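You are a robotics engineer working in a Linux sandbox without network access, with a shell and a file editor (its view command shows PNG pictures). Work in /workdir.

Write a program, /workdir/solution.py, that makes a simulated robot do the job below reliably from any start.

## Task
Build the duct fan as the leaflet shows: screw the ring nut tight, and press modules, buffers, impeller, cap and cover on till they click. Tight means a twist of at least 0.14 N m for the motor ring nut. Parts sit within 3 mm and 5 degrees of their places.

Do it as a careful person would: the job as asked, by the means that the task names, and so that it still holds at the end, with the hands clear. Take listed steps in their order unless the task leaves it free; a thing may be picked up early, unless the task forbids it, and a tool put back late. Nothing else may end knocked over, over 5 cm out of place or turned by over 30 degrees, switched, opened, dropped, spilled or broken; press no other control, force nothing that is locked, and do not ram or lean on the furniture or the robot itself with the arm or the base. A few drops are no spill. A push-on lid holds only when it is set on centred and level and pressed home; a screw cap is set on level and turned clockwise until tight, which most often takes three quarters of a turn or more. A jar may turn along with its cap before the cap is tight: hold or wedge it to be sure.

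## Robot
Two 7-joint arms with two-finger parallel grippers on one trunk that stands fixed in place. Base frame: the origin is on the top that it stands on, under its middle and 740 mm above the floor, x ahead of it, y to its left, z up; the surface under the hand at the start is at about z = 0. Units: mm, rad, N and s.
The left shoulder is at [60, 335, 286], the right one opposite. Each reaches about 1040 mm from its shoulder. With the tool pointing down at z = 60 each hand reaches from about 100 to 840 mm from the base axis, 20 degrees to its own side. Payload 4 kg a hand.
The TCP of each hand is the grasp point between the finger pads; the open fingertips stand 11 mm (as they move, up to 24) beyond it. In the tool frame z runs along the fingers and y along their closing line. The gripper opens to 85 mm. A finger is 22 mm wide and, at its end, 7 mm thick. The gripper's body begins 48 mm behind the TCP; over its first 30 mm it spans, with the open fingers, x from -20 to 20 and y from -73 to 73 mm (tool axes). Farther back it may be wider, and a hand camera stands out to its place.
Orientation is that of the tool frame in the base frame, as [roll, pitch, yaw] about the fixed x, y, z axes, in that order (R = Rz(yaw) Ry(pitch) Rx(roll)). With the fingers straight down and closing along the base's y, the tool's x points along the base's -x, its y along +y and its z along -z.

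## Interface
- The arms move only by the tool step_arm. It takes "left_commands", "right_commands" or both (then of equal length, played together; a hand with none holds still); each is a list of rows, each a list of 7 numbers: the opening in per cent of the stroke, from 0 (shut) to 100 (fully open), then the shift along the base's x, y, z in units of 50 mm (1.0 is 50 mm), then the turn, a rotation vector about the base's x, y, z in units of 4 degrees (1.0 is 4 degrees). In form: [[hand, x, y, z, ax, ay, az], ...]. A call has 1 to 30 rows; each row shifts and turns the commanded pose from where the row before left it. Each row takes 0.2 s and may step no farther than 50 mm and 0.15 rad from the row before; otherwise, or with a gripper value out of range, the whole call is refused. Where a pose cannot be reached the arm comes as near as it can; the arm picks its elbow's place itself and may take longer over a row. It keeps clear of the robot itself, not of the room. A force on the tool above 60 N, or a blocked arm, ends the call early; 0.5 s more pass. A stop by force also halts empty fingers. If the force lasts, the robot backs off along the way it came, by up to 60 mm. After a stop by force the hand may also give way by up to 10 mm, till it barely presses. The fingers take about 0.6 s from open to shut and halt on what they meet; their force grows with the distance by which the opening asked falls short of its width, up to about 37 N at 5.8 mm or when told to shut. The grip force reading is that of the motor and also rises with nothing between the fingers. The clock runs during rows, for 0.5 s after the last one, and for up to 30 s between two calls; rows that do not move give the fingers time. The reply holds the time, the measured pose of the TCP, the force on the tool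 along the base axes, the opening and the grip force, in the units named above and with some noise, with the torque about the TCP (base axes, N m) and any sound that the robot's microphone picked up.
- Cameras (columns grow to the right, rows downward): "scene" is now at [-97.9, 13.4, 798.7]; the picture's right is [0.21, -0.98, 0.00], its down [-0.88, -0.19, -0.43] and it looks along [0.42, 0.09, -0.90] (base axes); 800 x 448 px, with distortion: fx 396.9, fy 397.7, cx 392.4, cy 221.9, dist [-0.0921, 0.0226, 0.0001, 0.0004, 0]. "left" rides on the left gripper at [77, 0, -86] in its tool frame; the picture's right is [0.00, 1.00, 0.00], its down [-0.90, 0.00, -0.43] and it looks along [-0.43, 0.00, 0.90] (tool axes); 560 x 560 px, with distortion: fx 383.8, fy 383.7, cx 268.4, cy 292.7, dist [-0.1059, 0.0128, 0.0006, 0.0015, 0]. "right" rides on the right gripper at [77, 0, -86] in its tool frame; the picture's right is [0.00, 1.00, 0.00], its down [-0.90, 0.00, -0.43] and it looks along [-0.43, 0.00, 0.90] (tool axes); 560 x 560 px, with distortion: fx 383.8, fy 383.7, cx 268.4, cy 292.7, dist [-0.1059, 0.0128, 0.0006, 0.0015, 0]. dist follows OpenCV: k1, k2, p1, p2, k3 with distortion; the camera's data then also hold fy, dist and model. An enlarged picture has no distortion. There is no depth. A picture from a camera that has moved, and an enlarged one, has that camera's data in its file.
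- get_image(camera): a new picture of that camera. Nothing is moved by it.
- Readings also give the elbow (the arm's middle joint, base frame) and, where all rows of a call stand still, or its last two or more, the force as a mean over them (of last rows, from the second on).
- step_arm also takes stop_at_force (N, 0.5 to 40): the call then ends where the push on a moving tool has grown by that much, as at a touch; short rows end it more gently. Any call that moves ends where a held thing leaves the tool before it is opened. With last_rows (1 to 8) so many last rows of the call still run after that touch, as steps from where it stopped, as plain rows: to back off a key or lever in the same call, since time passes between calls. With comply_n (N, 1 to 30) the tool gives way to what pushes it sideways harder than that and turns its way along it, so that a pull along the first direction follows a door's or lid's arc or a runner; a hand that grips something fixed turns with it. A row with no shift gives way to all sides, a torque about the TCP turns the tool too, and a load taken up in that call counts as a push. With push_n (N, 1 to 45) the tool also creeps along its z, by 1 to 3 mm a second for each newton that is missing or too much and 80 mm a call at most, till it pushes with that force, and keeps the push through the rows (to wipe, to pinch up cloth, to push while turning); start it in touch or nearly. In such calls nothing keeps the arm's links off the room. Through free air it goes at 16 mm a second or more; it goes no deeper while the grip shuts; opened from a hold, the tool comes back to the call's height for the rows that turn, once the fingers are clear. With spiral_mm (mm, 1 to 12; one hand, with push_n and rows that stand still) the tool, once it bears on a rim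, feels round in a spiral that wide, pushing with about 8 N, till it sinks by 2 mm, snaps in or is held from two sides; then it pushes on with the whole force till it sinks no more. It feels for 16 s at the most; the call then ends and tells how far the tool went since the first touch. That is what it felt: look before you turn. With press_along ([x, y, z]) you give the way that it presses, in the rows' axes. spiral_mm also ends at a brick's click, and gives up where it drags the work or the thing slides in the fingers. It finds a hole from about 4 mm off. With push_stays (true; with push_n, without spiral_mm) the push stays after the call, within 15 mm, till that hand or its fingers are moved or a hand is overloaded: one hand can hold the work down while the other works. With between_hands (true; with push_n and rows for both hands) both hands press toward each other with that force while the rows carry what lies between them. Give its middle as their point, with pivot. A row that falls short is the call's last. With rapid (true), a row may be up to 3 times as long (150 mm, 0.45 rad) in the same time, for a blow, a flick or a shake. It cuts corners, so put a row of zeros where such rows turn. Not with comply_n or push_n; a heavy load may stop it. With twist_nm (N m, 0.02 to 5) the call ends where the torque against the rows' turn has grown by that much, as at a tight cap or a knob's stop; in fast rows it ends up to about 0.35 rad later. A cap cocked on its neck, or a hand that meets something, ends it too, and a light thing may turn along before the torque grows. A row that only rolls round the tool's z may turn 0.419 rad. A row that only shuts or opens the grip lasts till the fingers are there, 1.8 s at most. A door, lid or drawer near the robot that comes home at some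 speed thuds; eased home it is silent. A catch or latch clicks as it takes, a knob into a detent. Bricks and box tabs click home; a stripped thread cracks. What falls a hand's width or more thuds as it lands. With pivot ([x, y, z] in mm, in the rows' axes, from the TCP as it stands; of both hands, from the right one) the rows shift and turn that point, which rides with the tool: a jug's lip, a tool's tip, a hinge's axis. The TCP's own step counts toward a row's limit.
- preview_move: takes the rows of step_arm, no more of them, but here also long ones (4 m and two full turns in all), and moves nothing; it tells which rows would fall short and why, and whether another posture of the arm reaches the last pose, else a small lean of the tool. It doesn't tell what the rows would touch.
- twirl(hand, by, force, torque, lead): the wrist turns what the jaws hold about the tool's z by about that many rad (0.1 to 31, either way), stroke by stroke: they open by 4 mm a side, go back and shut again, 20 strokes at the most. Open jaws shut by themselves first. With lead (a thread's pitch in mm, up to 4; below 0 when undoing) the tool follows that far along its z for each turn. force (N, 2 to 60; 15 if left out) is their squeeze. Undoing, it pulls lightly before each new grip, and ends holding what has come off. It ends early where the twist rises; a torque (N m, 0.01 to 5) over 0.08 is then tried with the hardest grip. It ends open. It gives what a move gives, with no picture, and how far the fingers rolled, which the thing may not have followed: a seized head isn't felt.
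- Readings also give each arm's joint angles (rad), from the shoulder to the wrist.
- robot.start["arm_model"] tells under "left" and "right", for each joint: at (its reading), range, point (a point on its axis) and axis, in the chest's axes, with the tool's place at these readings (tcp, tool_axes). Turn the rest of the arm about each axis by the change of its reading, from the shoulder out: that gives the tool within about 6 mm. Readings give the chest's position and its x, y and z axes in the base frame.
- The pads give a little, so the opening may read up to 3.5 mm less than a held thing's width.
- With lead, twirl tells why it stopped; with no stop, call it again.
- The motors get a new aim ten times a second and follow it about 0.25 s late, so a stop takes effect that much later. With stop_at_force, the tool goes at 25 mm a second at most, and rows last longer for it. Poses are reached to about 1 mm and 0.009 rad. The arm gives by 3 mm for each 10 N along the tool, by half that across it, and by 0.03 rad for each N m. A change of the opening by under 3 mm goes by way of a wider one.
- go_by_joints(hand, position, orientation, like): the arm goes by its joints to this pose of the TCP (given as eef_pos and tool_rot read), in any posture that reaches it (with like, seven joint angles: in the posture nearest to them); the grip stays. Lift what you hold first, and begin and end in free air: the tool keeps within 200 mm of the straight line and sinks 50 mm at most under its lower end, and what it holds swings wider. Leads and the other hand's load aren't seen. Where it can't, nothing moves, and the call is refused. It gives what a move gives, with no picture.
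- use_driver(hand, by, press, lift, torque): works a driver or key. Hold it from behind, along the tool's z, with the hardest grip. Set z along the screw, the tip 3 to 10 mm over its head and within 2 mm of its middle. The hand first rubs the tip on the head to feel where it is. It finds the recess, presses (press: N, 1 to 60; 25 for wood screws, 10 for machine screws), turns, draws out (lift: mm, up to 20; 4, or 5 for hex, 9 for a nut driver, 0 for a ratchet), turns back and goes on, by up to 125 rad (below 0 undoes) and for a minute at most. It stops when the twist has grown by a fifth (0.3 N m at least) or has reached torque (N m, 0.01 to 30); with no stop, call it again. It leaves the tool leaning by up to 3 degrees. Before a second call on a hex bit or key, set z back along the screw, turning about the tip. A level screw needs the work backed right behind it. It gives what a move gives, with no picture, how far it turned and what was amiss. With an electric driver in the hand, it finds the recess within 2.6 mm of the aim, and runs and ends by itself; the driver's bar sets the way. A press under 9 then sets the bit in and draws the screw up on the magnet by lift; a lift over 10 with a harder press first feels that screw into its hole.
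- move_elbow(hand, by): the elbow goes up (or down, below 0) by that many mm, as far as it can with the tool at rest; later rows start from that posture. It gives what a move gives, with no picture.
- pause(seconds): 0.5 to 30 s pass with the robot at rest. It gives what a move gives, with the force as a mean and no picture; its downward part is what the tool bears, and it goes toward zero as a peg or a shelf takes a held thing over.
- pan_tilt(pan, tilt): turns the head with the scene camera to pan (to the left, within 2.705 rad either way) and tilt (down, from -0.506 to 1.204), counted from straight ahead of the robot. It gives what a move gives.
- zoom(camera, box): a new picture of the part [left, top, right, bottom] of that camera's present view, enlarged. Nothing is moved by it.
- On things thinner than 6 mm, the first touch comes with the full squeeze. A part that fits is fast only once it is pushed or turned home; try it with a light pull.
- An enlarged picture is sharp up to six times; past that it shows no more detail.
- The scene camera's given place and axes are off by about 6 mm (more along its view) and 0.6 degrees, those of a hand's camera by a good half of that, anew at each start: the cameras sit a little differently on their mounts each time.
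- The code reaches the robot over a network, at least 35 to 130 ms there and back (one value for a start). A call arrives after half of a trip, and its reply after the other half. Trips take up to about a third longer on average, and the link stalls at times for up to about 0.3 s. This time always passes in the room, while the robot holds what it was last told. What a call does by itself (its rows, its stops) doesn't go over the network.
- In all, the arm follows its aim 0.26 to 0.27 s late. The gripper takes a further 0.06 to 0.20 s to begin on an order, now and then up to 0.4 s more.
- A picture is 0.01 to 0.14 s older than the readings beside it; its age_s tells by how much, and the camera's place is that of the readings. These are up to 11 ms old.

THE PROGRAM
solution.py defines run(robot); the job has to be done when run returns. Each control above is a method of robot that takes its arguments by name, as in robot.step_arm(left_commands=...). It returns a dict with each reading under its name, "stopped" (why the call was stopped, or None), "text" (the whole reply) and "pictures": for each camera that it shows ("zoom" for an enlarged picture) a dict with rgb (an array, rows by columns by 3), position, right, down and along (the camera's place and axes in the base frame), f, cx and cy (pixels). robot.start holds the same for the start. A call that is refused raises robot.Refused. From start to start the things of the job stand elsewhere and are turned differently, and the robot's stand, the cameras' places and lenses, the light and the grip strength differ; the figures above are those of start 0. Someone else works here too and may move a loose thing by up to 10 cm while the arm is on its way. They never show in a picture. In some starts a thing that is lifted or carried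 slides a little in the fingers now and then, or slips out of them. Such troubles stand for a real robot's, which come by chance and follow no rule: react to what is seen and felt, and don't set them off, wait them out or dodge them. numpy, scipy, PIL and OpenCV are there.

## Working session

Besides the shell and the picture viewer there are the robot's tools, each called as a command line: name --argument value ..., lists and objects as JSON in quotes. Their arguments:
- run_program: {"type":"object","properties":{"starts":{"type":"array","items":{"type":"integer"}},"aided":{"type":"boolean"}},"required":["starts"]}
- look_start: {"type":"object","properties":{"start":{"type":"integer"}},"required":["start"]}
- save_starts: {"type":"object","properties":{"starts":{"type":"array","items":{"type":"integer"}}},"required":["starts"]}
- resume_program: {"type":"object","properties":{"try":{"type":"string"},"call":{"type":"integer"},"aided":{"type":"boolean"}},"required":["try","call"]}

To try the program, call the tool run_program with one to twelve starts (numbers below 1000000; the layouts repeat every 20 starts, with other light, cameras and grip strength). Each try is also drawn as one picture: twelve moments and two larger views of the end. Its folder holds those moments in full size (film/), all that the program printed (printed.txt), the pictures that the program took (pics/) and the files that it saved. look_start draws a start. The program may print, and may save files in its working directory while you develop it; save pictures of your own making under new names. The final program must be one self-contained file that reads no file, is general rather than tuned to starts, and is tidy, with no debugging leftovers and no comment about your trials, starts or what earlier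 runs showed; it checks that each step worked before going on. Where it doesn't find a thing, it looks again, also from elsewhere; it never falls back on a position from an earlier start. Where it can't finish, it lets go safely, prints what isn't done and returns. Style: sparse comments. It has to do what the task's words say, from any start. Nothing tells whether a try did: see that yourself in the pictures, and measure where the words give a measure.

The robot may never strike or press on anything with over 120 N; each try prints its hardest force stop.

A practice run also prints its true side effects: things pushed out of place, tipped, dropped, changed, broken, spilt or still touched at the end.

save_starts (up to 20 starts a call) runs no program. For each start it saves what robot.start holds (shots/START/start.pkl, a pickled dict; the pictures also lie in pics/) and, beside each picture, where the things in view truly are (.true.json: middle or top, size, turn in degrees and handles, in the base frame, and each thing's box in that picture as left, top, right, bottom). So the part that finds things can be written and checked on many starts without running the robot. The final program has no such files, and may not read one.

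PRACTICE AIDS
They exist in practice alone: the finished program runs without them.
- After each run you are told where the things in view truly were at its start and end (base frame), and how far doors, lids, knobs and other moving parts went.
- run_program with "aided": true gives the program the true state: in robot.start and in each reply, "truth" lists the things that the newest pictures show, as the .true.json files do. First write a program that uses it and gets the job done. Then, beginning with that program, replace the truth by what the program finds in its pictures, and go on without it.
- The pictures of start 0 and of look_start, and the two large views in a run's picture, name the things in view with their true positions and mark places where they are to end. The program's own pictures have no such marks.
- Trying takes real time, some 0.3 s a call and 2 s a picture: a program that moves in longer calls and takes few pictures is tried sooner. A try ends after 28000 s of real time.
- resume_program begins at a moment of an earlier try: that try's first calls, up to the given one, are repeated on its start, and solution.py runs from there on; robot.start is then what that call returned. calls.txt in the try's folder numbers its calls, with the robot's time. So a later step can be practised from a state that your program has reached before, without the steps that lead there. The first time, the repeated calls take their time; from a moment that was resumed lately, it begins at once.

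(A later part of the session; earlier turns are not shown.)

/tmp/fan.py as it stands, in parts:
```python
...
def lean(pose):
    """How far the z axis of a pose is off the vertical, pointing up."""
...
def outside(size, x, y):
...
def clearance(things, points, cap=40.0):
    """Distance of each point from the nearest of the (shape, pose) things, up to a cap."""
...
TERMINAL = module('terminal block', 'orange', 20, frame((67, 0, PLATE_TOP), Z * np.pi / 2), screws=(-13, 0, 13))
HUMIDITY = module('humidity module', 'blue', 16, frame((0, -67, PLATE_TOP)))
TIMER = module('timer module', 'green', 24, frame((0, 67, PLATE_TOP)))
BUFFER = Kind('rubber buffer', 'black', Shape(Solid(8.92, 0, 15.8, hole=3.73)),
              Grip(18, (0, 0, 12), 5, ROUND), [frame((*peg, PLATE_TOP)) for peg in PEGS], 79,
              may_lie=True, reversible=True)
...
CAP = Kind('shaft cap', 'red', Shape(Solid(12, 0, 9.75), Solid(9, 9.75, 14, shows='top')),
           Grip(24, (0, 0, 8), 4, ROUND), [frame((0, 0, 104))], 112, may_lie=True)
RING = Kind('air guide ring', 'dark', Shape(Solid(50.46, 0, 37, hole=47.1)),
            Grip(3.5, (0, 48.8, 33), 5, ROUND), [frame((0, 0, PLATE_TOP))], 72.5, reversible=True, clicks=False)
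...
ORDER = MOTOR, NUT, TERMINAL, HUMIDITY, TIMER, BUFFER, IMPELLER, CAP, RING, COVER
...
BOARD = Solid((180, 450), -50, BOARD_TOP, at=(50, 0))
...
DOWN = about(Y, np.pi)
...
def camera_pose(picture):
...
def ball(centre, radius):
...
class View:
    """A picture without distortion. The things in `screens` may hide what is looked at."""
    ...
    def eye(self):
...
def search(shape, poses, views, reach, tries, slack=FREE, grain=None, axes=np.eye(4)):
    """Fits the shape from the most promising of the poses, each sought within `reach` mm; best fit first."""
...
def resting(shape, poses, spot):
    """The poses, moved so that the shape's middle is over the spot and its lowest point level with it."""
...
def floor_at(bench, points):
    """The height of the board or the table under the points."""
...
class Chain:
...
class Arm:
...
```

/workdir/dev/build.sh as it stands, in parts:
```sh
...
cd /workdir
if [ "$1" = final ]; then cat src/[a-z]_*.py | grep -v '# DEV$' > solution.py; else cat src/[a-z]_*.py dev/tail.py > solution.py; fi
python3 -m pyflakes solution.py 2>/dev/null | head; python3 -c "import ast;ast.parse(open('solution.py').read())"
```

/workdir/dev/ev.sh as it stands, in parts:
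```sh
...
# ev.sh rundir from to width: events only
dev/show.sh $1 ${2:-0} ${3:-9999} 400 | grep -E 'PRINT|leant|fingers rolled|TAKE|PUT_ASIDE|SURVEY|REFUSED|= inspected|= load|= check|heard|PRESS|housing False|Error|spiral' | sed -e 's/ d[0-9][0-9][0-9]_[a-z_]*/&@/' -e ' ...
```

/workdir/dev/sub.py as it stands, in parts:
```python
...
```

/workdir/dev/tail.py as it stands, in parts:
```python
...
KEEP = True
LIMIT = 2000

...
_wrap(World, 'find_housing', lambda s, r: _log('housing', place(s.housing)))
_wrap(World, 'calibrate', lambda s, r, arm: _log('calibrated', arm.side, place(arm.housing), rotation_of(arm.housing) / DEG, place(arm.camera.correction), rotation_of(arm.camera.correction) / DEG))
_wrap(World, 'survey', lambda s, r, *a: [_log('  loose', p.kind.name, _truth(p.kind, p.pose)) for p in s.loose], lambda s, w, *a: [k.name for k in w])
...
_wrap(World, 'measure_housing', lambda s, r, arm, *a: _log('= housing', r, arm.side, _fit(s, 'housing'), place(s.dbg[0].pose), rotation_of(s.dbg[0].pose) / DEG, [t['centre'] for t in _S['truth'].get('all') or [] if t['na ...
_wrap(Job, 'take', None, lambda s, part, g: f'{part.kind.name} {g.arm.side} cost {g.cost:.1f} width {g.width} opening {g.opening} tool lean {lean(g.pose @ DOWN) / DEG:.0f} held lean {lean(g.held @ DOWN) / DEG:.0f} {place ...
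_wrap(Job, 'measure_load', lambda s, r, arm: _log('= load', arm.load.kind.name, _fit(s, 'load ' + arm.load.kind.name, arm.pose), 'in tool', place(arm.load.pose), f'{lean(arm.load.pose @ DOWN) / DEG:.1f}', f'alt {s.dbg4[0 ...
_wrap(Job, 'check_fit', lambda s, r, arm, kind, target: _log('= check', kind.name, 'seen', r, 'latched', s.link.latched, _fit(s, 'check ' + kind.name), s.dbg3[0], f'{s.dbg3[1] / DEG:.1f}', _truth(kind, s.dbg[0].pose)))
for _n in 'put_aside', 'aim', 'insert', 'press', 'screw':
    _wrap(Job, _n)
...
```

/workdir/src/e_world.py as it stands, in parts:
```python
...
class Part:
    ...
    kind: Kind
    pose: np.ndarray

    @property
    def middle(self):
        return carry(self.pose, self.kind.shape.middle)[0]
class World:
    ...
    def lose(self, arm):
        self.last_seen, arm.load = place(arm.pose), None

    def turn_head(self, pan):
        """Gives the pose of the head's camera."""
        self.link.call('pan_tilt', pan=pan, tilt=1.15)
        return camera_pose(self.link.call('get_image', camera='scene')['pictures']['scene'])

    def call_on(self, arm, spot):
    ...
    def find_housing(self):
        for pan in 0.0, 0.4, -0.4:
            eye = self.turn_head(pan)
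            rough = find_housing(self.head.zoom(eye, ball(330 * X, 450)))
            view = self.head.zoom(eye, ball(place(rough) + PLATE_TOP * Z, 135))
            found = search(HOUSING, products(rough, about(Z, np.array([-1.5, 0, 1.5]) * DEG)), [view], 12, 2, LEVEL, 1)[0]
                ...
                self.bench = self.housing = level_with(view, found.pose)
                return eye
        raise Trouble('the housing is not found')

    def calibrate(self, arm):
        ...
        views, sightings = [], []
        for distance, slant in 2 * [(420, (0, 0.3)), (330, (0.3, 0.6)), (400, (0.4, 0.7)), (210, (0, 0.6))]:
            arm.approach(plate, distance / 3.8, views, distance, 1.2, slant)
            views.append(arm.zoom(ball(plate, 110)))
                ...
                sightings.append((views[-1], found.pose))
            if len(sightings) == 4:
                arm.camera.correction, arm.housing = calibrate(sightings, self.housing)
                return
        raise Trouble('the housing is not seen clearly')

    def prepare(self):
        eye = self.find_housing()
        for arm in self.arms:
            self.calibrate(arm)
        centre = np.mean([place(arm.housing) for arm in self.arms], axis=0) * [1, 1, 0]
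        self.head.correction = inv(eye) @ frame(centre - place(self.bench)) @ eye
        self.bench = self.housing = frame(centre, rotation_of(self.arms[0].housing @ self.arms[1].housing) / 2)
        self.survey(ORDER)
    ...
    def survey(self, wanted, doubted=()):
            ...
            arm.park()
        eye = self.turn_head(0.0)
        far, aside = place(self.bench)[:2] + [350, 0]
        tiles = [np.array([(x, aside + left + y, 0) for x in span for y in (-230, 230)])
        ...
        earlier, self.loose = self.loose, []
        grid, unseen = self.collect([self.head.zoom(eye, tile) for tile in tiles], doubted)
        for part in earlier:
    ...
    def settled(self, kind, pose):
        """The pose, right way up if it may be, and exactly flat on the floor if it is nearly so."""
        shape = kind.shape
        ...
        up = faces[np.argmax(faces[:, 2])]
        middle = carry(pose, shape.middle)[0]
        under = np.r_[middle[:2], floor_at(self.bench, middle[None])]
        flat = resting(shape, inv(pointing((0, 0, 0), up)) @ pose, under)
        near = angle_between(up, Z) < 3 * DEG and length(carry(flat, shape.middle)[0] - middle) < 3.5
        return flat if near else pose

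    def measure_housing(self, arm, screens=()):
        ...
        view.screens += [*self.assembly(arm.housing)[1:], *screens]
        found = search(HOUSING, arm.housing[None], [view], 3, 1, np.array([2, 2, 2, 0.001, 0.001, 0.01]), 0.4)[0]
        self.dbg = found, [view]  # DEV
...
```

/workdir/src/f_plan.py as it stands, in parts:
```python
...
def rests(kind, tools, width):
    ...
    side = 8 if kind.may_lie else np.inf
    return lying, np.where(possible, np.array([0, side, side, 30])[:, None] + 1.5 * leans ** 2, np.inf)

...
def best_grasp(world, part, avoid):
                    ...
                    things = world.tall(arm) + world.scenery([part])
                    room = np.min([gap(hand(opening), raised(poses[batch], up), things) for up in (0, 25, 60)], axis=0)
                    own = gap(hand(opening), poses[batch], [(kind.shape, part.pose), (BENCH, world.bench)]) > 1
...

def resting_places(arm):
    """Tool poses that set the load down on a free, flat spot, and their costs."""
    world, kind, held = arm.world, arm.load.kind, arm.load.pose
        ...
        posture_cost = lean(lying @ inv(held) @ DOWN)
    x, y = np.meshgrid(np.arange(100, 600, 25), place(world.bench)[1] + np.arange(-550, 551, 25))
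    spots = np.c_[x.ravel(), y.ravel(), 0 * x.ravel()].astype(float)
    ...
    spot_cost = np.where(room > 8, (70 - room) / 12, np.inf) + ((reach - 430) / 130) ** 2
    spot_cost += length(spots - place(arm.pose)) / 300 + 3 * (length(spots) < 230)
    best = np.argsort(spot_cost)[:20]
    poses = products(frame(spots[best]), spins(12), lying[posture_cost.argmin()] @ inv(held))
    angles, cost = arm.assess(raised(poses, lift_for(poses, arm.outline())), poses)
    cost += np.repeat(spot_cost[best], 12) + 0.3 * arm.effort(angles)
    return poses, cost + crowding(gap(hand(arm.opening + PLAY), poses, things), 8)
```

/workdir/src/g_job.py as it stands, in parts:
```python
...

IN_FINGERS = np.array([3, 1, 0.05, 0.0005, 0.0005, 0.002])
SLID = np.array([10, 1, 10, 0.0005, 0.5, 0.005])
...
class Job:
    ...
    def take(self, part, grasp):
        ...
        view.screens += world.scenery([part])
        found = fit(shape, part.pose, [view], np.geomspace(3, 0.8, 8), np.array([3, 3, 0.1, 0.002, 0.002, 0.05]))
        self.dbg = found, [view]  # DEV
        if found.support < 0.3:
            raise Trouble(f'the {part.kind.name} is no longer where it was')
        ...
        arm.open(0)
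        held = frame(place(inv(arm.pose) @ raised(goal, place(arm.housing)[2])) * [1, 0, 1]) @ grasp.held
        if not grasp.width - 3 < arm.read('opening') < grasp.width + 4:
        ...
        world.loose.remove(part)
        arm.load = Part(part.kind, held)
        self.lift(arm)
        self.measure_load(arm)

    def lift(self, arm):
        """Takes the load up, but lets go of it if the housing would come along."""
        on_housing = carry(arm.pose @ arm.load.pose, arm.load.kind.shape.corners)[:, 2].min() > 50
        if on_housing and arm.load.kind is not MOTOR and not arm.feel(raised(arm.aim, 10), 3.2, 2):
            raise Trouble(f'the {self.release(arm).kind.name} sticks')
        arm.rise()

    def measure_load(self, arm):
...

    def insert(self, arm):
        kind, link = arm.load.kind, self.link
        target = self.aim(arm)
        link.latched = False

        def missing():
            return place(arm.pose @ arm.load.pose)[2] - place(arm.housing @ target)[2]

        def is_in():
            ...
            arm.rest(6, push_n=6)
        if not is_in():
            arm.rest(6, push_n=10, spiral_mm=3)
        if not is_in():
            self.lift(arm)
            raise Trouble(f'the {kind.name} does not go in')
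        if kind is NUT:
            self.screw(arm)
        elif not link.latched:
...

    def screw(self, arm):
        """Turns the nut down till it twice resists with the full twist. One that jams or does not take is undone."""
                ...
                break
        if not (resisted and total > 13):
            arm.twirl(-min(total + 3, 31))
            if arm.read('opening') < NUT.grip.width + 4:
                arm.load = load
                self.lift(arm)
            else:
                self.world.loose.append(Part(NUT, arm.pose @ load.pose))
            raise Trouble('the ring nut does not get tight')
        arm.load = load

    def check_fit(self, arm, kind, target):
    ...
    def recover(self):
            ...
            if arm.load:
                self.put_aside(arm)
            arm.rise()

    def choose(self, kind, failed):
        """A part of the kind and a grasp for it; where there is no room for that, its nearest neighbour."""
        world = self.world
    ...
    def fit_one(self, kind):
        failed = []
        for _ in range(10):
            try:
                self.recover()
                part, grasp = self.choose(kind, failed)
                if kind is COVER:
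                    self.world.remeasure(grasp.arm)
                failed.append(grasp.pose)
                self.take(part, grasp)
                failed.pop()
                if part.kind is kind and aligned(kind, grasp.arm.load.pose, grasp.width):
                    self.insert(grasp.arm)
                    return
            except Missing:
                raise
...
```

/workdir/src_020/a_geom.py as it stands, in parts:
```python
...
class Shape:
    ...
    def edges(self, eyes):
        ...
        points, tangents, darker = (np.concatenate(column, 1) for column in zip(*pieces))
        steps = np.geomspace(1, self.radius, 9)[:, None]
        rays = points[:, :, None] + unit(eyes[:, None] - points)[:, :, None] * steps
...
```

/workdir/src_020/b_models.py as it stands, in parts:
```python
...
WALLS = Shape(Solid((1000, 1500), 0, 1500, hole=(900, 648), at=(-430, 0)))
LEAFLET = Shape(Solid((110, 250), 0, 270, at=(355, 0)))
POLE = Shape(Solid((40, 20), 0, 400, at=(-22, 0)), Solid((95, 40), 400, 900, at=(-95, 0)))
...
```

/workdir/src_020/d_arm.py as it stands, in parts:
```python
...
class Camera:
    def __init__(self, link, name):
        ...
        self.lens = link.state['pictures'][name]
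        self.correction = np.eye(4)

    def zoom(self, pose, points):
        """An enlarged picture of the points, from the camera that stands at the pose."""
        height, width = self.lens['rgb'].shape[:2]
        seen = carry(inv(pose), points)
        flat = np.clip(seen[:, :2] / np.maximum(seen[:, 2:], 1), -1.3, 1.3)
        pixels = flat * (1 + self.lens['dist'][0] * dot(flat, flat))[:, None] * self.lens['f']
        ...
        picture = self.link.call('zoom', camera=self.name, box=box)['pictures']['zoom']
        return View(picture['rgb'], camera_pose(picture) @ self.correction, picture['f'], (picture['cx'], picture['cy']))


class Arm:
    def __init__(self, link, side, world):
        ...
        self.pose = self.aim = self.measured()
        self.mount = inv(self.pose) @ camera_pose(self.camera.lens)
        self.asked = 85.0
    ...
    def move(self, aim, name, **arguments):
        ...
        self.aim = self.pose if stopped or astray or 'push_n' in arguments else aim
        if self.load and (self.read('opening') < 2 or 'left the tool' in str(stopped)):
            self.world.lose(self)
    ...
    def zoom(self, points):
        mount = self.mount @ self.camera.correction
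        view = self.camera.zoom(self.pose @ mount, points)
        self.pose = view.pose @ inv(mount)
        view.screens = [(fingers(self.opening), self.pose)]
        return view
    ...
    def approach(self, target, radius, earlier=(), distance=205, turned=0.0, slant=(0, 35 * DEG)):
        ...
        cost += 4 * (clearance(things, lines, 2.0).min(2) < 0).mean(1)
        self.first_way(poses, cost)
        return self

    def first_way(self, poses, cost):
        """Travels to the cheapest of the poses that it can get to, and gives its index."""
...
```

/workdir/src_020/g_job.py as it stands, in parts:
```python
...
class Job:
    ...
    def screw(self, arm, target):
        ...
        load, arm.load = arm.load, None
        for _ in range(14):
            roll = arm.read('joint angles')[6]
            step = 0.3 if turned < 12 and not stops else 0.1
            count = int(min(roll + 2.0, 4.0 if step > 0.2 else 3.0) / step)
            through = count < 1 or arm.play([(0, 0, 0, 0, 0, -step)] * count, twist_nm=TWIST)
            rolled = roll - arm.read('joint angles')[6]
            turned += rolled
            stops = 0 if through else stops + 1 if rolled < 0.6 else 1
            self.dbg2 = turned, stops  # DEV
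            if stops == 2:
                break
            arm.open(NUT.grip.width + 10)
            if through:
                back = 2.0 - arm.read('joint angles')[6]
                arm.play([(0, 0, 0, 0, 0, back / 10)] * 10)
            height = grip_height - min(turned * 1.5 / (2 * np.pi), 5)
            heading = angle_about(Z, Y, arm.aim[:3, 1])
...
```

View /workdir/pics/m1.png

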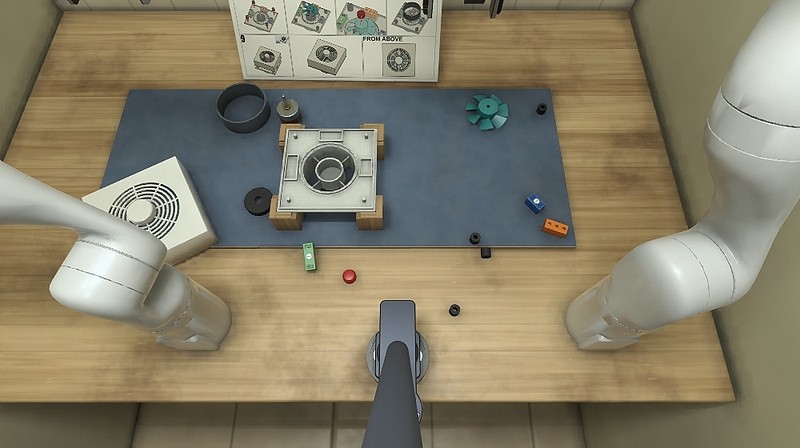

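```bash
cd /workdir; cp -r src src_024; python3 - <<'E'
import sys; sys.path.insert(0,'dev')
from sub import sub
sub('src/a_geom.py','np.geomspace(1, self.radius, 9)','np.geomspace(1, self.radius, 14)')
sub('src/b_models.py','LEAFLET = Shape(Solid((110, 250), 0, 270, at=(355, 0)))',
 'LEAFLET = Shape(*(Solid((115 - 0.35 * z, 250), 0, z + 68, at=(350 + 0.35 * z, 0)) for z in range(0, 270, 68)))')
sub('src/d_arm.py','''        self.correction = np.eye(4)

    def zoom(self, pose, points):
        """An enlarged picture of the points, from the camera that stands at the pose."""
        height, width = self.lens['rgb'].shape[:2]
        seen = carry(inv(pose), points)
''','''        self.pose = camera_pose(self.lens)
        self.offset = self.correction = np.eye(4)

    def zoom(self, points):
        """An enlarged picture of the points. `pose` is where the robot says that the camera is."""
        height, width = self.lens['rgb'].shape[:2]
        seen = carry(inv(self.offset @ self.pose @ self.correction), points)
''','''        return View(picture['rgb'], camera_pose(picture) @ self.correction, picture['f'], (picture['cx'], picture['cy']))
''','''        self.pose = camera_pose(picture)
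        return View(picture['rgb'], self.offset @ self.pose @ self.correction, picture['f'],
                    (picture['cx'], picture['cy']))
''','''inv(self.pose) @ camera_pose(self.camera.lens)''','''inv(self.pose) @ self.camera.pose''',
'''        mount = self.mount @ self.camera.correction
        view = self.camera.zoom(self.pose @ mount, points)
        self.pose = view.pose @ inv(mount)
''','''        self.camera.pose = self.pose @ self.mount
        view = self.camera.zoom(points)
        self.pose = self.camera.pose @ inv(self.mount)
''','''        self.first_way(poses, cost)
        return self
''','''        self.first_way(poses, cost)
        self.link.call('pause', seconds=0.5)
        return self
''','''        if self.load and (self.read('opening') < 2 or 'left the tool' in str(stopped)):''',
'''        if self.load and (self.read('opening') < max(2, self.load.width - 5) or 'left the tool' in str(stopped)):''')
sub('src/e_world.py','''    pose: np.ndarray

    @property''','''    pose: np.ndarray
    width: float = 0

    @property''',
'''        self.last_seen, arm.load = place(arm.pose), None
''','''        """Takes the load to have fallen straight down."""
        kind, pose = arm.load.kind, arm.pose @ arm.load.pose
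        self.last_seen, arm.load = carry(pose, kind.shape.middle)[0], None
        over_housing = abs(carry(inv(self.housing), self.last_seen)[0, :2]).max() < 86
        under = np.r_[self.last_seen[:2], kind.entry if over_housing else floor_at(self.bench, self.last_seen[None])]
        self.loose.append(Part(kind, resting(kind.shape, pose, under)))
''',
'''        """Gives the pose of the head's camera."""
        self.link.call('pan_tilt', pan=pan, tilt=1.15)
        return camera_pose(self.link.call('get_image', camera='scene')['pictures']['scene'])
''','''        self.link.call('pan_tilt', pan=pan, tilt=1.15)
        self.head.pose = camera_pose(self.link.call('get_image', camera='scene')['pictures']['scene'])
''','''            eye = self.turn_head(pan)
            rough = find_housing(self.head.zoom(eye, ball(330 * X, 450)))
            view = self.head.zoom(eye, ball(''','''            self.turn_head(pan)
            rough = find_housing(self.head.zoom(ball(330 * X, 450)))
            view = self.head.zoom(ball(''','                return eye\n','                return\n',
'''        for distance, slant in 2 * [(420, (0, 0.3)), (330, (0.3, 0.6)), (400, (0.4, 0.7)), (210, (0, 0.6))]:
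            arm.approach(plate, distance / 3.8, views, distance, 1.2, slant)''',
'''        for distance, slant in 3 * [(420, (0, 0.3)), (210, (0, 0.6)), (330, (0.4, 0.7))]:
            arm.approach(plate, distance / 3.8, views[-4:], distance, 1.2, slant)''',
'''            if len(sightings) == 4:
                arm.camera.correction, arm.housing = calibrate(sightings, self.housing)
                return
        raise Trouble('the housing is not seen clearly')
''','''            if len(sightings) == 6:
                break
        if len(sightings) < 4:
            raise Trouble('the housing is not seen clearly')
        arm.camera.correction, seen = calibrate(sightings, self.housing)
        arm.camera.offset = frame(-place(seen) * Z)
        arm.housing = arm.camera.offset @ seen
''','        eye = self.find_housing()\n','        self.find_housing()\n',
'''axis=0) * [1, 1, 0]
        self.head.correction = inv(eye) @ frame(centre - place(self.bench)) @ eye
''','''axis=0)
        self.head.offset = frame(centre - place(self.bench))
''','        eye = self.turn_head(0.0)\n','        self.turn_head(0.0)\n','self.head.zoom(eye, tile)','self.head.zoom(tile)',
'''        """The pose, right way up if it may be, and exactly flat on the floor if it is nearly so."""''',
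'''        """The pose, right way up if it may be, and exactly flat and on the floor if it is nearly so."""''',
'''        middle = carry(pose, shape.middle)[0]
        under = np.r_[middle[:2], floor_at(self.bench, middle[None])]
        flat = resting(shape, inv(pointing((0, 0, 0), up)) @ pose, under)
        near = angle_between(up, Z) < 3 * DEG and length(carry(flat, shape.middle)[0] - middle) < 3.5
        return flat if near else pose
''','''        middle, corners = carry(pose, shape.middle), carry(pose, shape.corners)
        foot = corners[corners[:, 2].argmin()]
        floor = floor_at(self.bench, middle if angle_between(up, Z) < 3 * DEG else foot[None])[0]
        if abs(foot[2] - floor) > 5:
            return pose
        if angle_between(up, Z) < 3 * DEG:
            pose = inv(pointing((0, 0, 0), up)) @ pose
        return resting(shape, pose, np.r_[middle[0, :2], floor])
''','np.array([2, 2, 2, 0.001, 0.001, 0.01])','np.array([2, 2, 0.3, 0.001, 0.001, 0.01])')
sub('src/f_plan.py','for up in (0, 25, 60)], axis=0)','for up in (0, 25, 60, 105)], axis=0)',
'''    spot_cost += length(spots - place(arm.pose)) / 300 + 3 * (length(spots) < 230)
''','''    away = length((spots - place(arm.pose))[:, :2])
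    spot_cost += away / 300 + 2 * (away < 40) + 3 * (length(spots) < 230)
''','''    angles, cost = arm.assess(raised(poses, lift_for(poses, arm.outline())), poses)
    cost += np.repeat(spot_cost[best], 12) + 0.3 * arm.effort(angles)
    return poses, cost + crowding(gap(hand(arm.opening + PLAY), poses, things), 8)
''','''    cost = np.repeat(spot_cost[best], 12)
    for tools in poses, halfway_up(poses, held, arm.opening):
        angles, strain = arm.assess(raised(tools, lift_for(tools, arm.outline())), tools)
        cost += strain + 0.15 * arm.effort(angles) + crowding(gap(hand(arm.opening + PLAY), tools, things), 8) / 2
    return poses, cost
''','''def resting_places(arm):
    """Tool poses that set the load down on a free, flat spot, and their costs."""''',
'''def halfway_up(poses, held, width):
    """How a part that is set down from the poses is taken up again: leaning halfway towards its top."""
    tool, top = poses[0, :3, :3], (poses[0] @ held)[:3, 2]
    pads = frame((tip(width) - 6) * Z)
    turn = about(Y, angle_about(tool[:, 1], tool[:, 2], 0.05 * tool[:, 2] - Z - top))
    poses = poses @ pads @ turn @ inv(pads)
    return poses if poses[0, 2, 0] > -0.1 else poses @ about(Z, np.pi)


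def resting_places(arm):
    """Tool poses that set the load down on a free, flat spot where it is easy to take again, and their costs."""''')
sub('src/g_job.py','''        found = fit(shape, part.pose, [view], np.geomspace(3, 0.8, 8), np.array([3, 3, 0.1, 0.002, 0.002, 0.05]))
        self.dbg = found, [view]  # DEV
        if found.support < 0.3:''','''        found = fit(shape, part.pose, [view], np.geomspace(3, 0.8, 8), AS_SEEN)
        if found.support < 0.45:
            again = search(shape, part.pose[None], [view], 5, 1, AS_SEEN * [1, 1, 20, 10, 10, 1], 0.6)[0]
            found = again if again.support > found.support + 0.1 else found
        self.dbg = found, [view]  # DEV
        if found.support < 0.25:''',
'''IN_FINGERS = np''','''AS_SEEN = np.array([3, 3, 0.1, 0.002, 0.002, 0.05])
IN_FINGERS = np''',
'''place(inv(arm.pose) @ raised(goal, place(arm.housing)[2])) * [1, 0, 1]''','''place(inv(arm.pose) @ goal) * [1, 0, 1]''',
'''        arm.load = Part(part.kind, held)
        self.lift(arm)
        self.measure_load(arm)

    def lift(self, arm):
        """Takes the load up, but lets go of it if the housing would come along."""
        on_housing = carry(arm.pose @ arm.load.pose, arm.load.kind.shape.corners)[:, 2].min() > 50
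        if on_housing and arm.load.kind is not MOTOR and not arm.feel(raised(arm.aim, 10), 3.2, 2):
            raise Trouble(f'the {self.release(arm).kind.name} sticks')
        arm.rise()
''','''        arm.load = Part(part.kind, held, grasp.width)

    def lift(self, arm):
        """Takes the load up unless the housing would come along; tells whether it did."""
        on_housing = carry(arm.pose @ arm.load.pose, arm.load.kind.shape.corners)[:, 2].min() > 50
        if on_housing and arm.load.kind is not MOTOR and not arm.feel(raised(arm.aim, 10), 3.2, 2):
            return False
        arm.rise()
        return True
''',
'''    def insert(self, arm):
        kind, link = arm.load.kind, self.link
        target = self.aim(arm)
        link.latched = False

        def missing():
            return place(arm.pose @ arm.load.pose)[2] - place(arm.housing @ target)[2]
''','''    def nearest_seat(self, arm):
        """The pose in the housing that the load is stuck on its way to."""
        kind, pose = arm.load.kind, inv(arm.housing) @ arm.pose @ arm.load.pose
        for target in products(self.world.free_seats(kind), spins(kind.folds if kind.keyed else 24)):
            if length(place(pose)[:2] - place(target)[:2]) < 5 and length(rotation_of(pose @ inv(target))) < 12 * DEG:
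                return target
        raise Trouble(f'the {self.release(arm).kind.name} sticks')

    def insert(self, arm, target):
        kind, link, held = arm.load.kind, self.link, arm.load.pose
        link.latched = False

        def missing():
            return place(arm.pose @ held)[2] - place(arm.housing @ target)[2]
''','''        if not is_in():
            self.lift(arm)
            raise Trouble(f'the {kind.name} does not go in')
        if kind is NUT:
            self.screw(arm)
''','''        if not is_in():
            if not self.lift(arm):
                self.release(arm)
            raise Trouble(f'the {kind.name} does not go in')
        if kind is NUT:
            self.screw(arm, missing)
''','''    def screw(self, arm):''','''    def screw(self, arm, missing):''',
'''        if not (resisted and total > 13):
            arm.twirl(-min(total + 3, 31))
            if arm.read('opening') < NUT.grip.width + 4:
                arm.load = load
                self.lift(arm)
            else:
                self.world.loose.append(Part(NUT, arm.pose @ load.pose))
            raise Trouble('the ring nut does not get tight')
        arm.load = load
''','''        self.dbg5 = missing()  # DEV
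        tight = resisted and (total > 13 or missing() < 2)
        if not tight:
            arm.twirl(-min(total + 3, 31))
        arm.load = load
        if not tight:
            if arm.read('opening') > load.width + 4 or not self.lift(arm):
                self.release(arm)
            raise Trouble('the ring nut does not get tight')
''','''                self.put_aside(arm)
            arm.rise()
''','''                self.put_aside(arm)
            if arm.asked == 0:
                arm.open(arm.opening + PLAY)
            arm.rise()
''','''        for _ in range(10):
            try:
                self.recover()
                part, grasp = self.choose(kind, failed)
                if kind is COVER:
                    self.world.remeasure(grasp.arm)
                failed.append(grasp.pose)
                self.take(part, grasp)
                failed.pop()
                if part.kind is kind and aligned(kind, grasp.arm.load.pose, grasp.width):
                    self.insert(grasp.arm)
                    return
''','''        for _ in range(14):
            try:
                self.recover()
                part, grasp = self.choose(kind, failed)
                arm = grasp.arm
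                if kind is COVER:
                    self.world.remeasure(arm)
                failed.append(grasp.pose)
                self.take(part, grasp)
                failed.pop()
                if not self.lift(arm):
                    return self.insert(arm, self.nearest_seat(arm))
                self.measure_load(arm)
                if part.kind is kind and aligned(kind, arm.load.pose, grasp.width):
                    return self.insert(arm, self.aim(arm))
''')
sub('dev/tail.py',"_wrap(Job, 'take', None, lambda","_wrap(Job, 'screw', lambda s, r, *a: _log('= screwed, missing', s.dbg5))\n_wrap(Job, 'take', lambda s, r, part, g: _log('= taken', _fit(s, 'take ' + part.kind.name)), lambda","'press', 'screw':","'press':",
 "place(arm.camera.correction), rot","place(arm.camera.offset)[2], place(arm.camera.correction), rot","LIMIT = 2000","LIMIT = 2400")
E
sed -i 's/= inspected|= load/= inspected|= taken|= screwed|= load/' dev/ev.sh
dev/build.sh; sed -n '/def nearest_seat/,/def press/p' src/g_job.py | head -5; cat dev/fake.py | head -30
```

```text
    def nearest_seat(self, arm):
        """The pose in the housing that the load is stuck on its way to."""
        kind, pose = arm.load.kind, inv(arm.housing) @ arm.pose @ arm.load.pose
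        for target in products(self.world.free_seats(kind), spins(kind.folds if kind.keyed else 24)):
            if length(place(pose)[:2] - place(target)[:2]) < 5 and length(rotation_of(pose @ inv(target))) < 12 * DEG:
"""kinematic stand-in for dry runs"""
import pickle, json, glob, numpy as np
from scipy.spatial.transform import Rotation
class Fake:
    class Refused(Exception): pass
    def __init__(s,n):
        s.start=pickle.load(open(f'/workdir/shots/{n}/start.pkl','rb')); t=json.load(open(glob.glob(f'/workdir/shots/{n}/pics/*scene.true.json')[0]))
        s.start['truth']=t if isinstance(t,list) else t['things']; s.st=dict(s.start); s.n=0
    def pan_tilt(s,pan,tilt): s.st['head pan, tilt']=[pan,tilt]; return s.st
    def get_image(s,camera): return s.st
    def zoom(s,camera,box): return dict(s.st,pictures={'zoom':s.start['pictures'][camera]})
    def go_by_joints(s,hand,position,orientation,like):
        s.st['time_s']+=round(1+1.5*abs(np.subtract(like,s.st[hand+'_joint angles'])).max(),1); s.n+=1
        s.st.update({hand+'_eef_pos':position,hand+'_tool_rot':orientation,hand+'_joint angles':np.round(like,2)}); return s.st
```

```bash
cd /workdir; export OMP_NUM_THREADS=1; cat > /tmp/t1.py <<'E'
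import sys; sys.path.insert(0,'/workdir/dev')
from tplan import *
def fill(w,T):
    for k in ORDER:
        for t in T:
            if t['name'].startswith(N.get(k.name,k.name)) and 'centre' in t and 'work' not in t['name']:
                c=np.array(t['centre'],float); w.loose.append(Part(k,resting(k.shape,about(Z,t.get('yaw',0)*DEG),np.r_[c[:2],floor_at(w.bench,c[None])])))
for n,kind,turn in (1,TIMER,about(X,np.pi/2)),(7,TERMINAL,about(X,-np.pi/2)),(19,HUMIDITY,about(X,np.pi)),(2,BUFFER,about(Y,np.pi/2)),(3,MOTOR,about(Y,np.pi/2)),(8,NUT,about(Y,np.pi)),(8,CAP,about(Y,np.pi)),(5,RING,about(Y,np.pi/2)):
    w,T=world_of(n); fill(w,T)
    part=[p for p in w.loose if p.kind is kind][0]
    part.pose=w.settled(kind,resting(kind.shape,part.pose@turn,np.r_[part.middle[:2],floor_at(w.bench,part.middle[None])]))
    print(n,kind.name,part.middle)
    for step in range(5):
        t=time.time(); g=best_grasp(w,part,[])
        if g is None: print('   none'); break
        print(f'   {g.arm.side} cost {g.cost:.1f} width {g.width} tool lean {lean(g.pose@DOWN)/DEG:.0f} held {lean(g.held@DOWN)/DEG:.0f} {time.time()-t:.1f}s',end=' ')
        if aligned(kind,g.held,g.width): print('DIRECT'); break
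        a=g.arm; a.pose=raised(g.pose,110); a.load=Part(kind,g.held,g.width); w.loose.remove(part); w.link.state[a.side+'_opening']=g.width; w.link.state[a.side+'_joint angles']=a.chain.inverse(a.pose[None])[0][0]
        t=time.time(); poses,cost=resting_places(a); i=cost.argmin()
        part.pose=w.settled(kind,poses[i]@g.held); w.loose.append(part); a.load=None
        print('-> put',part.middle,f'lean {lean(part.pose)/DEG:.0f} cost {cost[i]:.1f} finite {np.isfinite(cost).sum()} {time.time()-t:.1f}s')
E
timeout 500 python3 /tmp/t1.py
```

```text
1 timer module [ 174.   -234.      8.75]
   left cost 17.3 width 48 tool lean 0 held 90 0.3s -> put [ 150.   -200.      8.75] lean 90 cost 1.7 finite 36 0.2s
   left cost 10.3 width 48 tool lean 30 held 60 0.3s -> put [ 125.   -200.     11.35] lean 0 cost 5.2 finite 5 0.2s
   left cost 1.8 width 18 tool lean 0 held 0 0.8s DIRECT
7 terminal block [ 198.   -360.      8.75]
   left cost 13.7 width 40 tool lean 45 held 45 0.5s -> put [ 375.  -100.    20.4] lean 0 cost 2.5 finite 54 0.3s
   right cost 0.7 width 18 tool lean 0 held 0 0.9s DIRECT
19 humidity module [ 410.   -448.     11.35]
   right cost 18.5 width 18 tool lean 30 held 150 0.7s -> put [ 450.   -475.     15.77] lean 90 cost inf finite 0 0.2s
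   right cost 13.2 width 18 tool lean 30 held 60 0.4s -> put [ 450.   -525.     11.35] lean 0 cost 4.6 finite 11 0.2s
   right cost 0.8 width 18 tool lean 0 held 0 0.7s DIRECT
2 rubber buffer [ 244.   -286.     17.92]
   right cost 10.8 width 18 tool lean 30 held 60 0.9s -> put [ 550.  -475.     7.9] lean 0 cost 5.3 finite 12 0.2s
   right cost 0.5 width 18 tool lean 0 held 0 2.1s DIRECT
3 motor [ 518. -161.   31.]
   right cost 10.1 width 44 tool lean 30 held 60 1.4s -> put [ 550.   -275.     39.25] lean 0 cost 2.1 finite 34 0.2s
   right cost 0.5 width 6 tool lean 0 held 0 5.3s DIRECT
8 ring nut [284.  261.   15.6]
   left cost 20.3 width 54.5 tool lean 45 held 135 1.0s -> put [325.   -75.    36.13] lean 90 cost 2.8 finite 38 0.2s
   left cost 9.5 width 54.5 tool lean 45 held 45 0.5s -> put [ 350.   -100.     36.13] lean 90 cost 1.0 finite 61 0.2s
   left cost 9.3 width 54.5 tool lean 45 held 45 0.7s -> put [300.  -75.   15.6] lean 0 cost 0.8 finite 74 0.3s
   left cost 0.7 width 54.5 tool lean 0 held 0 1.3s DIRECT
8 shaft cap [141.  86.   7.]
   right cost 17.9 width 24 tool lean 30 held 150 1.1s -> put [350. -75.  21.] lean 90 cost 11.3 finite 1 0.2s
   right cost 9.6 width 24 tool lean 30 held 60 0.5s -> put [375. -50.  16.] lean 0 cost 5.9 finite 1 0.2s
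   right cost 0.3 width 24 tool lean 0 held 0 1.0s DIRECT
5 air guide ring [300.   132.    59.46]
   right cost 10.8 width 3.5 tool lean 30 held 60 0.7s -> put [225.  150.   27.5] lean 0 cost 4.9 finite 6 0.1s
   right cost 0.5 width 3.5 tool lean 0 held 0 0.9s DIRECT
```

```bash
cd /workdir; export OMP_NUM_THREADS=1; cat >> /tmp/t1.py <<'E'
        if np.isfinite(cost).sum()<13:
            a.load=Part(kind,g.held,g.width); w.loose.remove(part); th=w.tall(a)+w.scenery()
            for tools in poses, halfway_up(poses,g.held,a.opening):
                up=raised(tools, lift_for(tools, a.outline()))
                q,m=a.chain.inverse(up); q2,m2=a.chain.follow(q,tools); gp=gap(hand(a.opening+PLAY),tools,th)
                print('        lean',round(lean(tools[0]@DOWN)/DEG),'cam up',tools[0,2,0].round(2),'ik',(m>0.03).sum(),'follow',(m2>0.03).sum(),'links',(a.room_for_links(q2)>5).sum(),'all',np.isfinite(a.assess(up,tools)[1]).sum(),'gap',(gp>8).sum())
            w.loose.append(part); a.load=None
E
timeout 500 python3 /tmp/t1.py | grep -B1 -E '^        ' | cut -c1-170; python3 -c "
import pickle;print(pickle.load(open('/workdir/shots/0/start.pkl','rb'))['arm_model']['left']['range'])"
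```

```text
   left cost 10.3 width 48 tool lean 30 held 60 0.2s -> put [ 125.   -200.     11.35] lean 0 cost 5.2 finite 5 0.2s
        lean 60 cam up 0.87 ik 97 follow 78 links 103 all 22 gap 58
        lean 1 cam up 0.02 ik 217 follow 217 links 240 all 217 gap 220
--
   right cost 18.5 width 18 tool lean 30 held 150 0.7s -> put [ 450.   -475.     15.77] lean 90 cost inf finite 0 0.2s
        lean 60 cam up 0.87 ik 92 follow 67 links 97 all 17 gap 141
        lean 43 cam up 0.68 ik 157 follow 98 links 145 all 53 gap 165
   right cost 13.2 width 18 tool lean 30 held 60 0.4s -> put [ 450.   -525.     11.35] lean 0 cost 4.6 finite 11 0.2s
        lean 60 cam up 0.87 ik 91 follow 67 links 90 all 15 gap 144
        lean 1 cam up 0.02 ik 216 follow 215 links 240 all 215 gap 222
--
   right cost 10.8 width 18 tool lean 30 held 60 0.8s -> put [ 550.  -475.     7.9] lean 0 cost 5.3 finite 12 0.2s
        lean 60 cam up 0.87 ik 90 follow 75 links 90 all 16 gap 86
        lean 1 cam up 0.02 ik 214 follow 214 links 240 all 214 gap 231
--
   right cost 17.9 width 24 tool lean 30 held 150 1.1s -> put [350. -75.  21.] lean 90 cost 11.3 finite 1 0.3s
        lean 60 cam up 0.87 ik 92 follow 55 links 174 all 36 gap 106
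        lean 43 cam up 0.68 ik 151 follow 82 links 236 all 80 gap 183
   right cost 9.6 width 24 tool lean 30 held 60 0.5s -> put [375. -50.  16.] lean 0 cost 5.9 finite 1 0.2s
        lean 60 cam up 0.87 ik 84 follow 51 links 182 all 37 gap 114
        lean 1 cam up 0.02 ik 218 follow 218 links 240 all 218 gap 240
--
   right cost 10.8 width 3.5 tool lean 30 held 60 1.0s -> put [225.  150.   27.5] lean 0 cost 4.9 finite 6 0.2s
        lean 60 cam up 0.87 ik 83 follow 68 links 98 all 12 gap 76
        lean 1 cam up 0.02 ik 214 follow 198 links 234 all 192 gap 195
[[-3.05433, 3.05433], [-2.19911, 2.19911], [-3.05433, 3.05433], [0.03491, 2.53073], [-3.05433, 3.05433], [-2.04204, 2.04204], [-3.05433, 3.05433]]
```

```bash
cd /workdir; export OMP_NUM_THREADS=1; python3 - <<'E'
import sys; sys.path.insert(0,'dev')
from sub import sub
sub('src/f_plan.py','[:, None] + 1.5 * leans ** 2, np.inf)','[:, None] + 2.5 * leans ** 4, np.inf)',
'np.arange(100, 600, 25), place(world.bench)[1] + np.arange(-550, 551, 25)','np.arange(100, 600, 30), place(world.bench)[1] + np.arange(-540, 541, 30)',
'best = np.argsort(spot_cost)[:20]','best = np.argsort(spot_cost)[:100]')
E
timeout 500 python3 /tmp/t1.py | grep -v -E '^        ' | cut -c1-170; dev/build.sh
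```

```text
1 timer module [ 174.   -234.      8.75]
   left cost 17.3 width 48 tool lean 0 held 90 0.3s -> put [ 160.   -185.      8.75] lean 90 cost 2.6 finite 84 1.3s
   left cost 10.6 width 48 tool lean 45 held 45 0.2s -> put [ 130.   -215.     11.35] lean 0 cost 3.2 finite 68 1.1s
   left cost 3.4 width 18 tool lean 0 held 0 0.7s DIRECT
7 terminal block [ 198.   -360.      8.75]
   left cost 13.8 width 40 tool lean 45 held 45 0.4s -> put [370.  -85.   20.4] lean 0 cost 2.4 finite 175 1.1s
   right cost 0.7 width 18 tool lean 0 held 0 0.9s DIRECT
19 humidity module [ 410.   -448.     11.35]
   right cost 19.1 width 18 tool lean 45 held 135 0.7s -> put [ 460.   -335.     24.77] lean 90 cost 7.8 finite 27 1.0s
   right cost 9.8 width 18 tool lean 30 held 60 0.5s -> put [ 430.   -515.     11.35] lean 0 cost 5.1 finite 28 1.0s
   right cost 0.7 width 18 tool lean 0 held 0 0.7s DIRECT
2 rubber buffer [ 244.   -286.     17.92]
   right cost 12.2 width 18 tool lean 30 held 60 0.8s -> put [ 550.  -485.     7.9] lean 0 cost 5.2 finite 16 1.2s
   right cost 0.6 width 18 tool lean 0 held 0 1.9s DIRECT
3 motor [ 518. -161.   31.]
   right cost 11.5 width 44 tool lean 30 held 60 1.4s -> put [ 550.   -255.     39.25] lean 0 cost 1.9 finite 114 1.1s
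   right cost 0.5 width 6 tool lean 0 held 0 5.1s DIRECT
8 ring nut [284.  261.   15.6]
   left cost 20.4 width 54.5 tool lean 45 held 135 1.1s -> put [370.   -85.    36.13] lean 90 cost 2.3 finite 91 1.1s
   left cost 9.5 width 54.5 tool lean 45 held 45 0.6s -> put [340.  -85.   15.6] lean 0 cost 1.1 finite 194 1.2s
   right cost 0.5 width 54.5 tool lean 0 held 0 1.3s DIRECT
8 shaft cap [141.  86.   7.]
   right cost 19.3 width 24 tool lean 30 held 150 1.2s -> put [370. -85.  21.] lean 90 cost inf finite 0 1.4s
   right cost 11.0 width 24 tool lean 30 held 60 0.5s -> put [ 550. -385.    7.] lean 0 cost 5.0 finite 14 1.4s
   right cost 0.4 width 24 tool lean 0 held 0 1.0s DIRECT
5 air guide ring [300.   132.    59.46]
   left cost 11.2 width 3.5 tool lean 52 held 45 1.0s -> put [460.  485.   18.5] lean 0 cost 1.6 finite 109 1.2s
   left cost 0.4 width 3.5 tool lean 0 held 0 1.4s DIRECT
```

```bash
cd /workdir; export OMP_NUM_THREADS=1; python3 - <<'E'
s=open('src/f_plan.py').read()
i=s.index('def resting_places')
s=s[:i]+'''def free_spots(arm, size):
    """The best spots on a flat floor for a thing of that radius, and their costs."""
    world = arm.world
    x, y = np.meshgrid(np.arange(100, 600, 30), place(world.bench)[1] + np.arange(-540, 541, 30))
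    spots = np.c_[x.ravel(), y.ravel(), 0 * x.ravel()].astype(float)
    spots = spots[abs(outside(BOARD.size, *(carry(inv(world.bench), spots)[:, :2] - BOARD.at).T)) > size + 6]
    spots[:, 2] = floor_at(world.bench, spots)
    room = clearance(world.tall(arm) + world.scenery(), spots + 8 * Z, size + 70) - size
    reach, away = (length((spots - point)[:, :2]) for point in (arm.chain.shoulder, place(arm.pose)))
    cost = np.where(room > 8, (70 - room) / 12, np.inf) + ((reach - 430) / 130) ** 2
    cost += away / 300 + 2 * (away < 40) + 3 * (length(spots) < 230)
    best = np.argsort(cost)[:100]
    return spots[best], cost[best]


def resting_places(arm):
    """Tool poses that set the load down where it is easy to take again, and their costs."""
    kind, held = arm.load.kind, arm.load.pose
    things = arm.world.tall(arm) + arm.world.scenery()

    def strain(tools):
        angles, cost = arm.assess(raised(tools, lift_for(tools, arm.outline())), tools)
        return cost + 0.15 * arm.effort(angles) + crowding(gap(hand(arm.opening + PLAY), tools, things), 8) / 2

    lying, posture_cost = (a[:, 0] for a in rests(kind, inv(held)[None], arm.opening))
    for posture in np.argsort(np.minimum(posture_cost, 100 + lean(lying @ inv(held) @ DOWN))):
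        flat = posture in (0, 3)
        spots, cost = free_spots(arm, length(kind.shape.corners[:, :2]).max() if flat else kind.shape.radius)
        poses = products(frame(spots), spins(12), lying[posture] @ inv(held))
        cost = np.repeat(cost, 12) + strain(poses) + np.minimum(strain(halfway_up(poses, held, arm.opening)), 10)
        if np.isfinite(cost).any():
            break
    return poses, cost
'''
open('src/f_plan.py','w').write(s)
E
timeout 500 python3 /tmp/t1.py | grep -v -E '^        ' | cut -c1-170 | grep -A4 cap; dev/build.sh
```

```text
8 shaft cap [141.  86.   7.]
   right cost 19.3 width 24 tool lean 30 held 150 1.3s -> put [ 550. -415.   12.] lean 90 cost 15.5 finite 12 1.5s
   right cost 14.8 width 24 tool lean 0 held 90 0.5s -> put [ 580. -385.   12.] lean 90 cost 1.7 finite 992 1.2s
   right cost 11.1 width 24 tool lean 30 held 60 0.4s -> put [ 550. -415.    7.] lean 0 cost 4.9 finite 15 1.0s
   right cost 0.5 width 24 tool lean 0 held 0 0.8s DIRECT
```

run_program --starts '[41,47]' --aided true

```text
start 41: the program ran to its end; ended at 901 s after 406 calls; force stops 0; side effects: none; picture: runs/027_start41/film.png
truly, at the start (base frame, mm): fan motor middle [521.0, 110.0, 49.0], turned -58.0 degrees; air guide ring middle [491.0, -9.0, 28.0], turned -91.0 degrees; motor ring nut middle [260.0, -140.0, 16.0], turned -90.0 degrees; timer module middle [174.0, -234.0, 9.0], turned -3.0 degrees; humidity module middle [427.0, -303.0, 21.0], turned 135.0 degrees; terminal block middle [388.0, -396.0, 21.0], turned -179.0 degrees; rubber buffer middle [267.0, -200.0, 17.0], turned -168.0 degrees; rubber buffer middle [177.0, -300.0, 8.0], turned 68.0 degrees; rubber buffer middle [566.0, -375.0, 8.0], turned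 66.0 degrees; fan impeller middle [483.0, -209.0, 21.0], turned -63.0 degrees; shaft cap middle [412.0, -124.0, 17.0], turned 174.0 degrees; fan grille cover middle [412.0, 367.0, 45.0], turned 170.0 degrees; fan housing middle [325.0, 25.0, 44.0], turned -90.0 degrees; duct fan work board middle [375.0, 25.0, 34.0], turned -90.0 degrees; duct fan leaflet middle [680.0, 52.0, 133.0], turned -91.0 degrees
truly, at the end (base frame, mm): fan motor middle [325.0, 25.0, 72.0], turned -58.0 degrees; air guide ring middle [491.0, -9.0, 28.0], turned -91.0 degrees; motor ring nut middle [325.0, 25.0, 72.0], turned 166.0 degrees; timer module middle [160.0, -184.0, 12.0], turned -180.0 degrees; humidity module middle [325.0, -42.0, 80.0], turned 91.0 degrees; terminal block middle [392.0, 25.0, 80.0], turned -90.0 degrees; rubber buffer middle [267.0, -200.0, 17.0], turned -168.0 degrees; rubber buffer middle [98.0, 11.0, 8.0], turned 47.0 degrees; rubber buffer middle [177.0, -300.0, 8.0], turned 68.0 degrees; rubber buffer middle [566.0, -375.0, 8.0], turned 66.0 degrees; fan impeller middle [483.0, -209.0, 21.0], turned -63.0 degrees; shaft cap middle [412.0, -124.0, 17.0], turned 174.0 degrees; fan grille cover middle [412.0, 367.0, 45.0], turned 170.0 degrees
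Stopped: the timer module could not be fitted.
Not fitted: timer module, rubber buffer, impeller, shaft cap, air guide ring, cover
calls 406 pics 60 cpu 98

start 47: the program ran to its end; ended at 1366 s after 651 calls; force stops 0; side effects: none; picture: runs/027_start47/film.png
truly, at the start (base frame, mm): fan motor middle [575.0, -241.0, 44.0], turned -155.0 degrees; air guide ring middle [477.0, 344.0, 28.0], turned 18.0 degrees; motor ring nut middle [181.0, 231.0, 12.0], turned 117.0 degrees; timer module middle [394.0, -238.0, 21.0], turned 156.0 degrees; humidity module middle [527.0, 68.0, 21.0], turned -140.0 degrees; terminal block middle [198.0, -360.0, 9.0], turned 16.0 degrees; rubber buffer middle [262.0, -105.0, 17.0], turned 126.0 degrees; rubber buffer middle [344.0, -313.0, 17.0], turned 167.0 degrees; rubber buffer middle [255.0, -335.0, 8.0], turned 13.0 degrees; rubber buffer middle [463.0, -44.0, 17.0], turned 45.0 degrees; fan impeller middle [178.0, -144.0, 18.0], turned 85.0 degrees; shaft cap middle [475.0, 182.0, 17.0], turned 82.0 degrees; fan grille cover middle [255.0, 440.0, 45.0], turned -80.0 degrees; fan housing middle [325.0, 125.0, 44.0], turned -90.0 degrees; duct fan work board middle [375.0, 125.0, 34.0], turned -90.0 degrees; duct fan leaflet middle [675.0, 110.0, 133.0], turned -91.0 degrees
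truly, at the end (base frame, mm): fan motor middle [325.0, 125.0, 72.0], turned -69.0 degrees; air guide ring middle [325.0, 125.0, 87.0], turned 18.0 degrees; motor ring nut middle [325.0, 125.0, 72.0], turned -121.0 degrees; timer module middle [325.0, 192.0, 80.0], turned -90.0 degrees; humidity module middle [325.0, 58.0, 80.0], turned 90.0 degrees; rubber buffer middle [391.0, 191.0, 76.0], turned 124.0 degrees; rubber buffer middle [259.0, 191.0, 76.0], turned 173.0 degrees; rubber buffer middle [259.0, 59.0, 76.0], turned -50.0 degrees; rubber buffer middle [391.0, 59.0, 76.0], turned 69.0 degrees; fan impeller middle [325.0, 125.0, 92.0], turned 180.0 degrees; shaft cap middle [325.0, 125.0, 112.0], turned 66.0 degrees; fan grille cover middle [325.0, 125.0, 104.0], turned -90.0 degrees
The fan is built.
calls 651 pics 119 cpu 180
```

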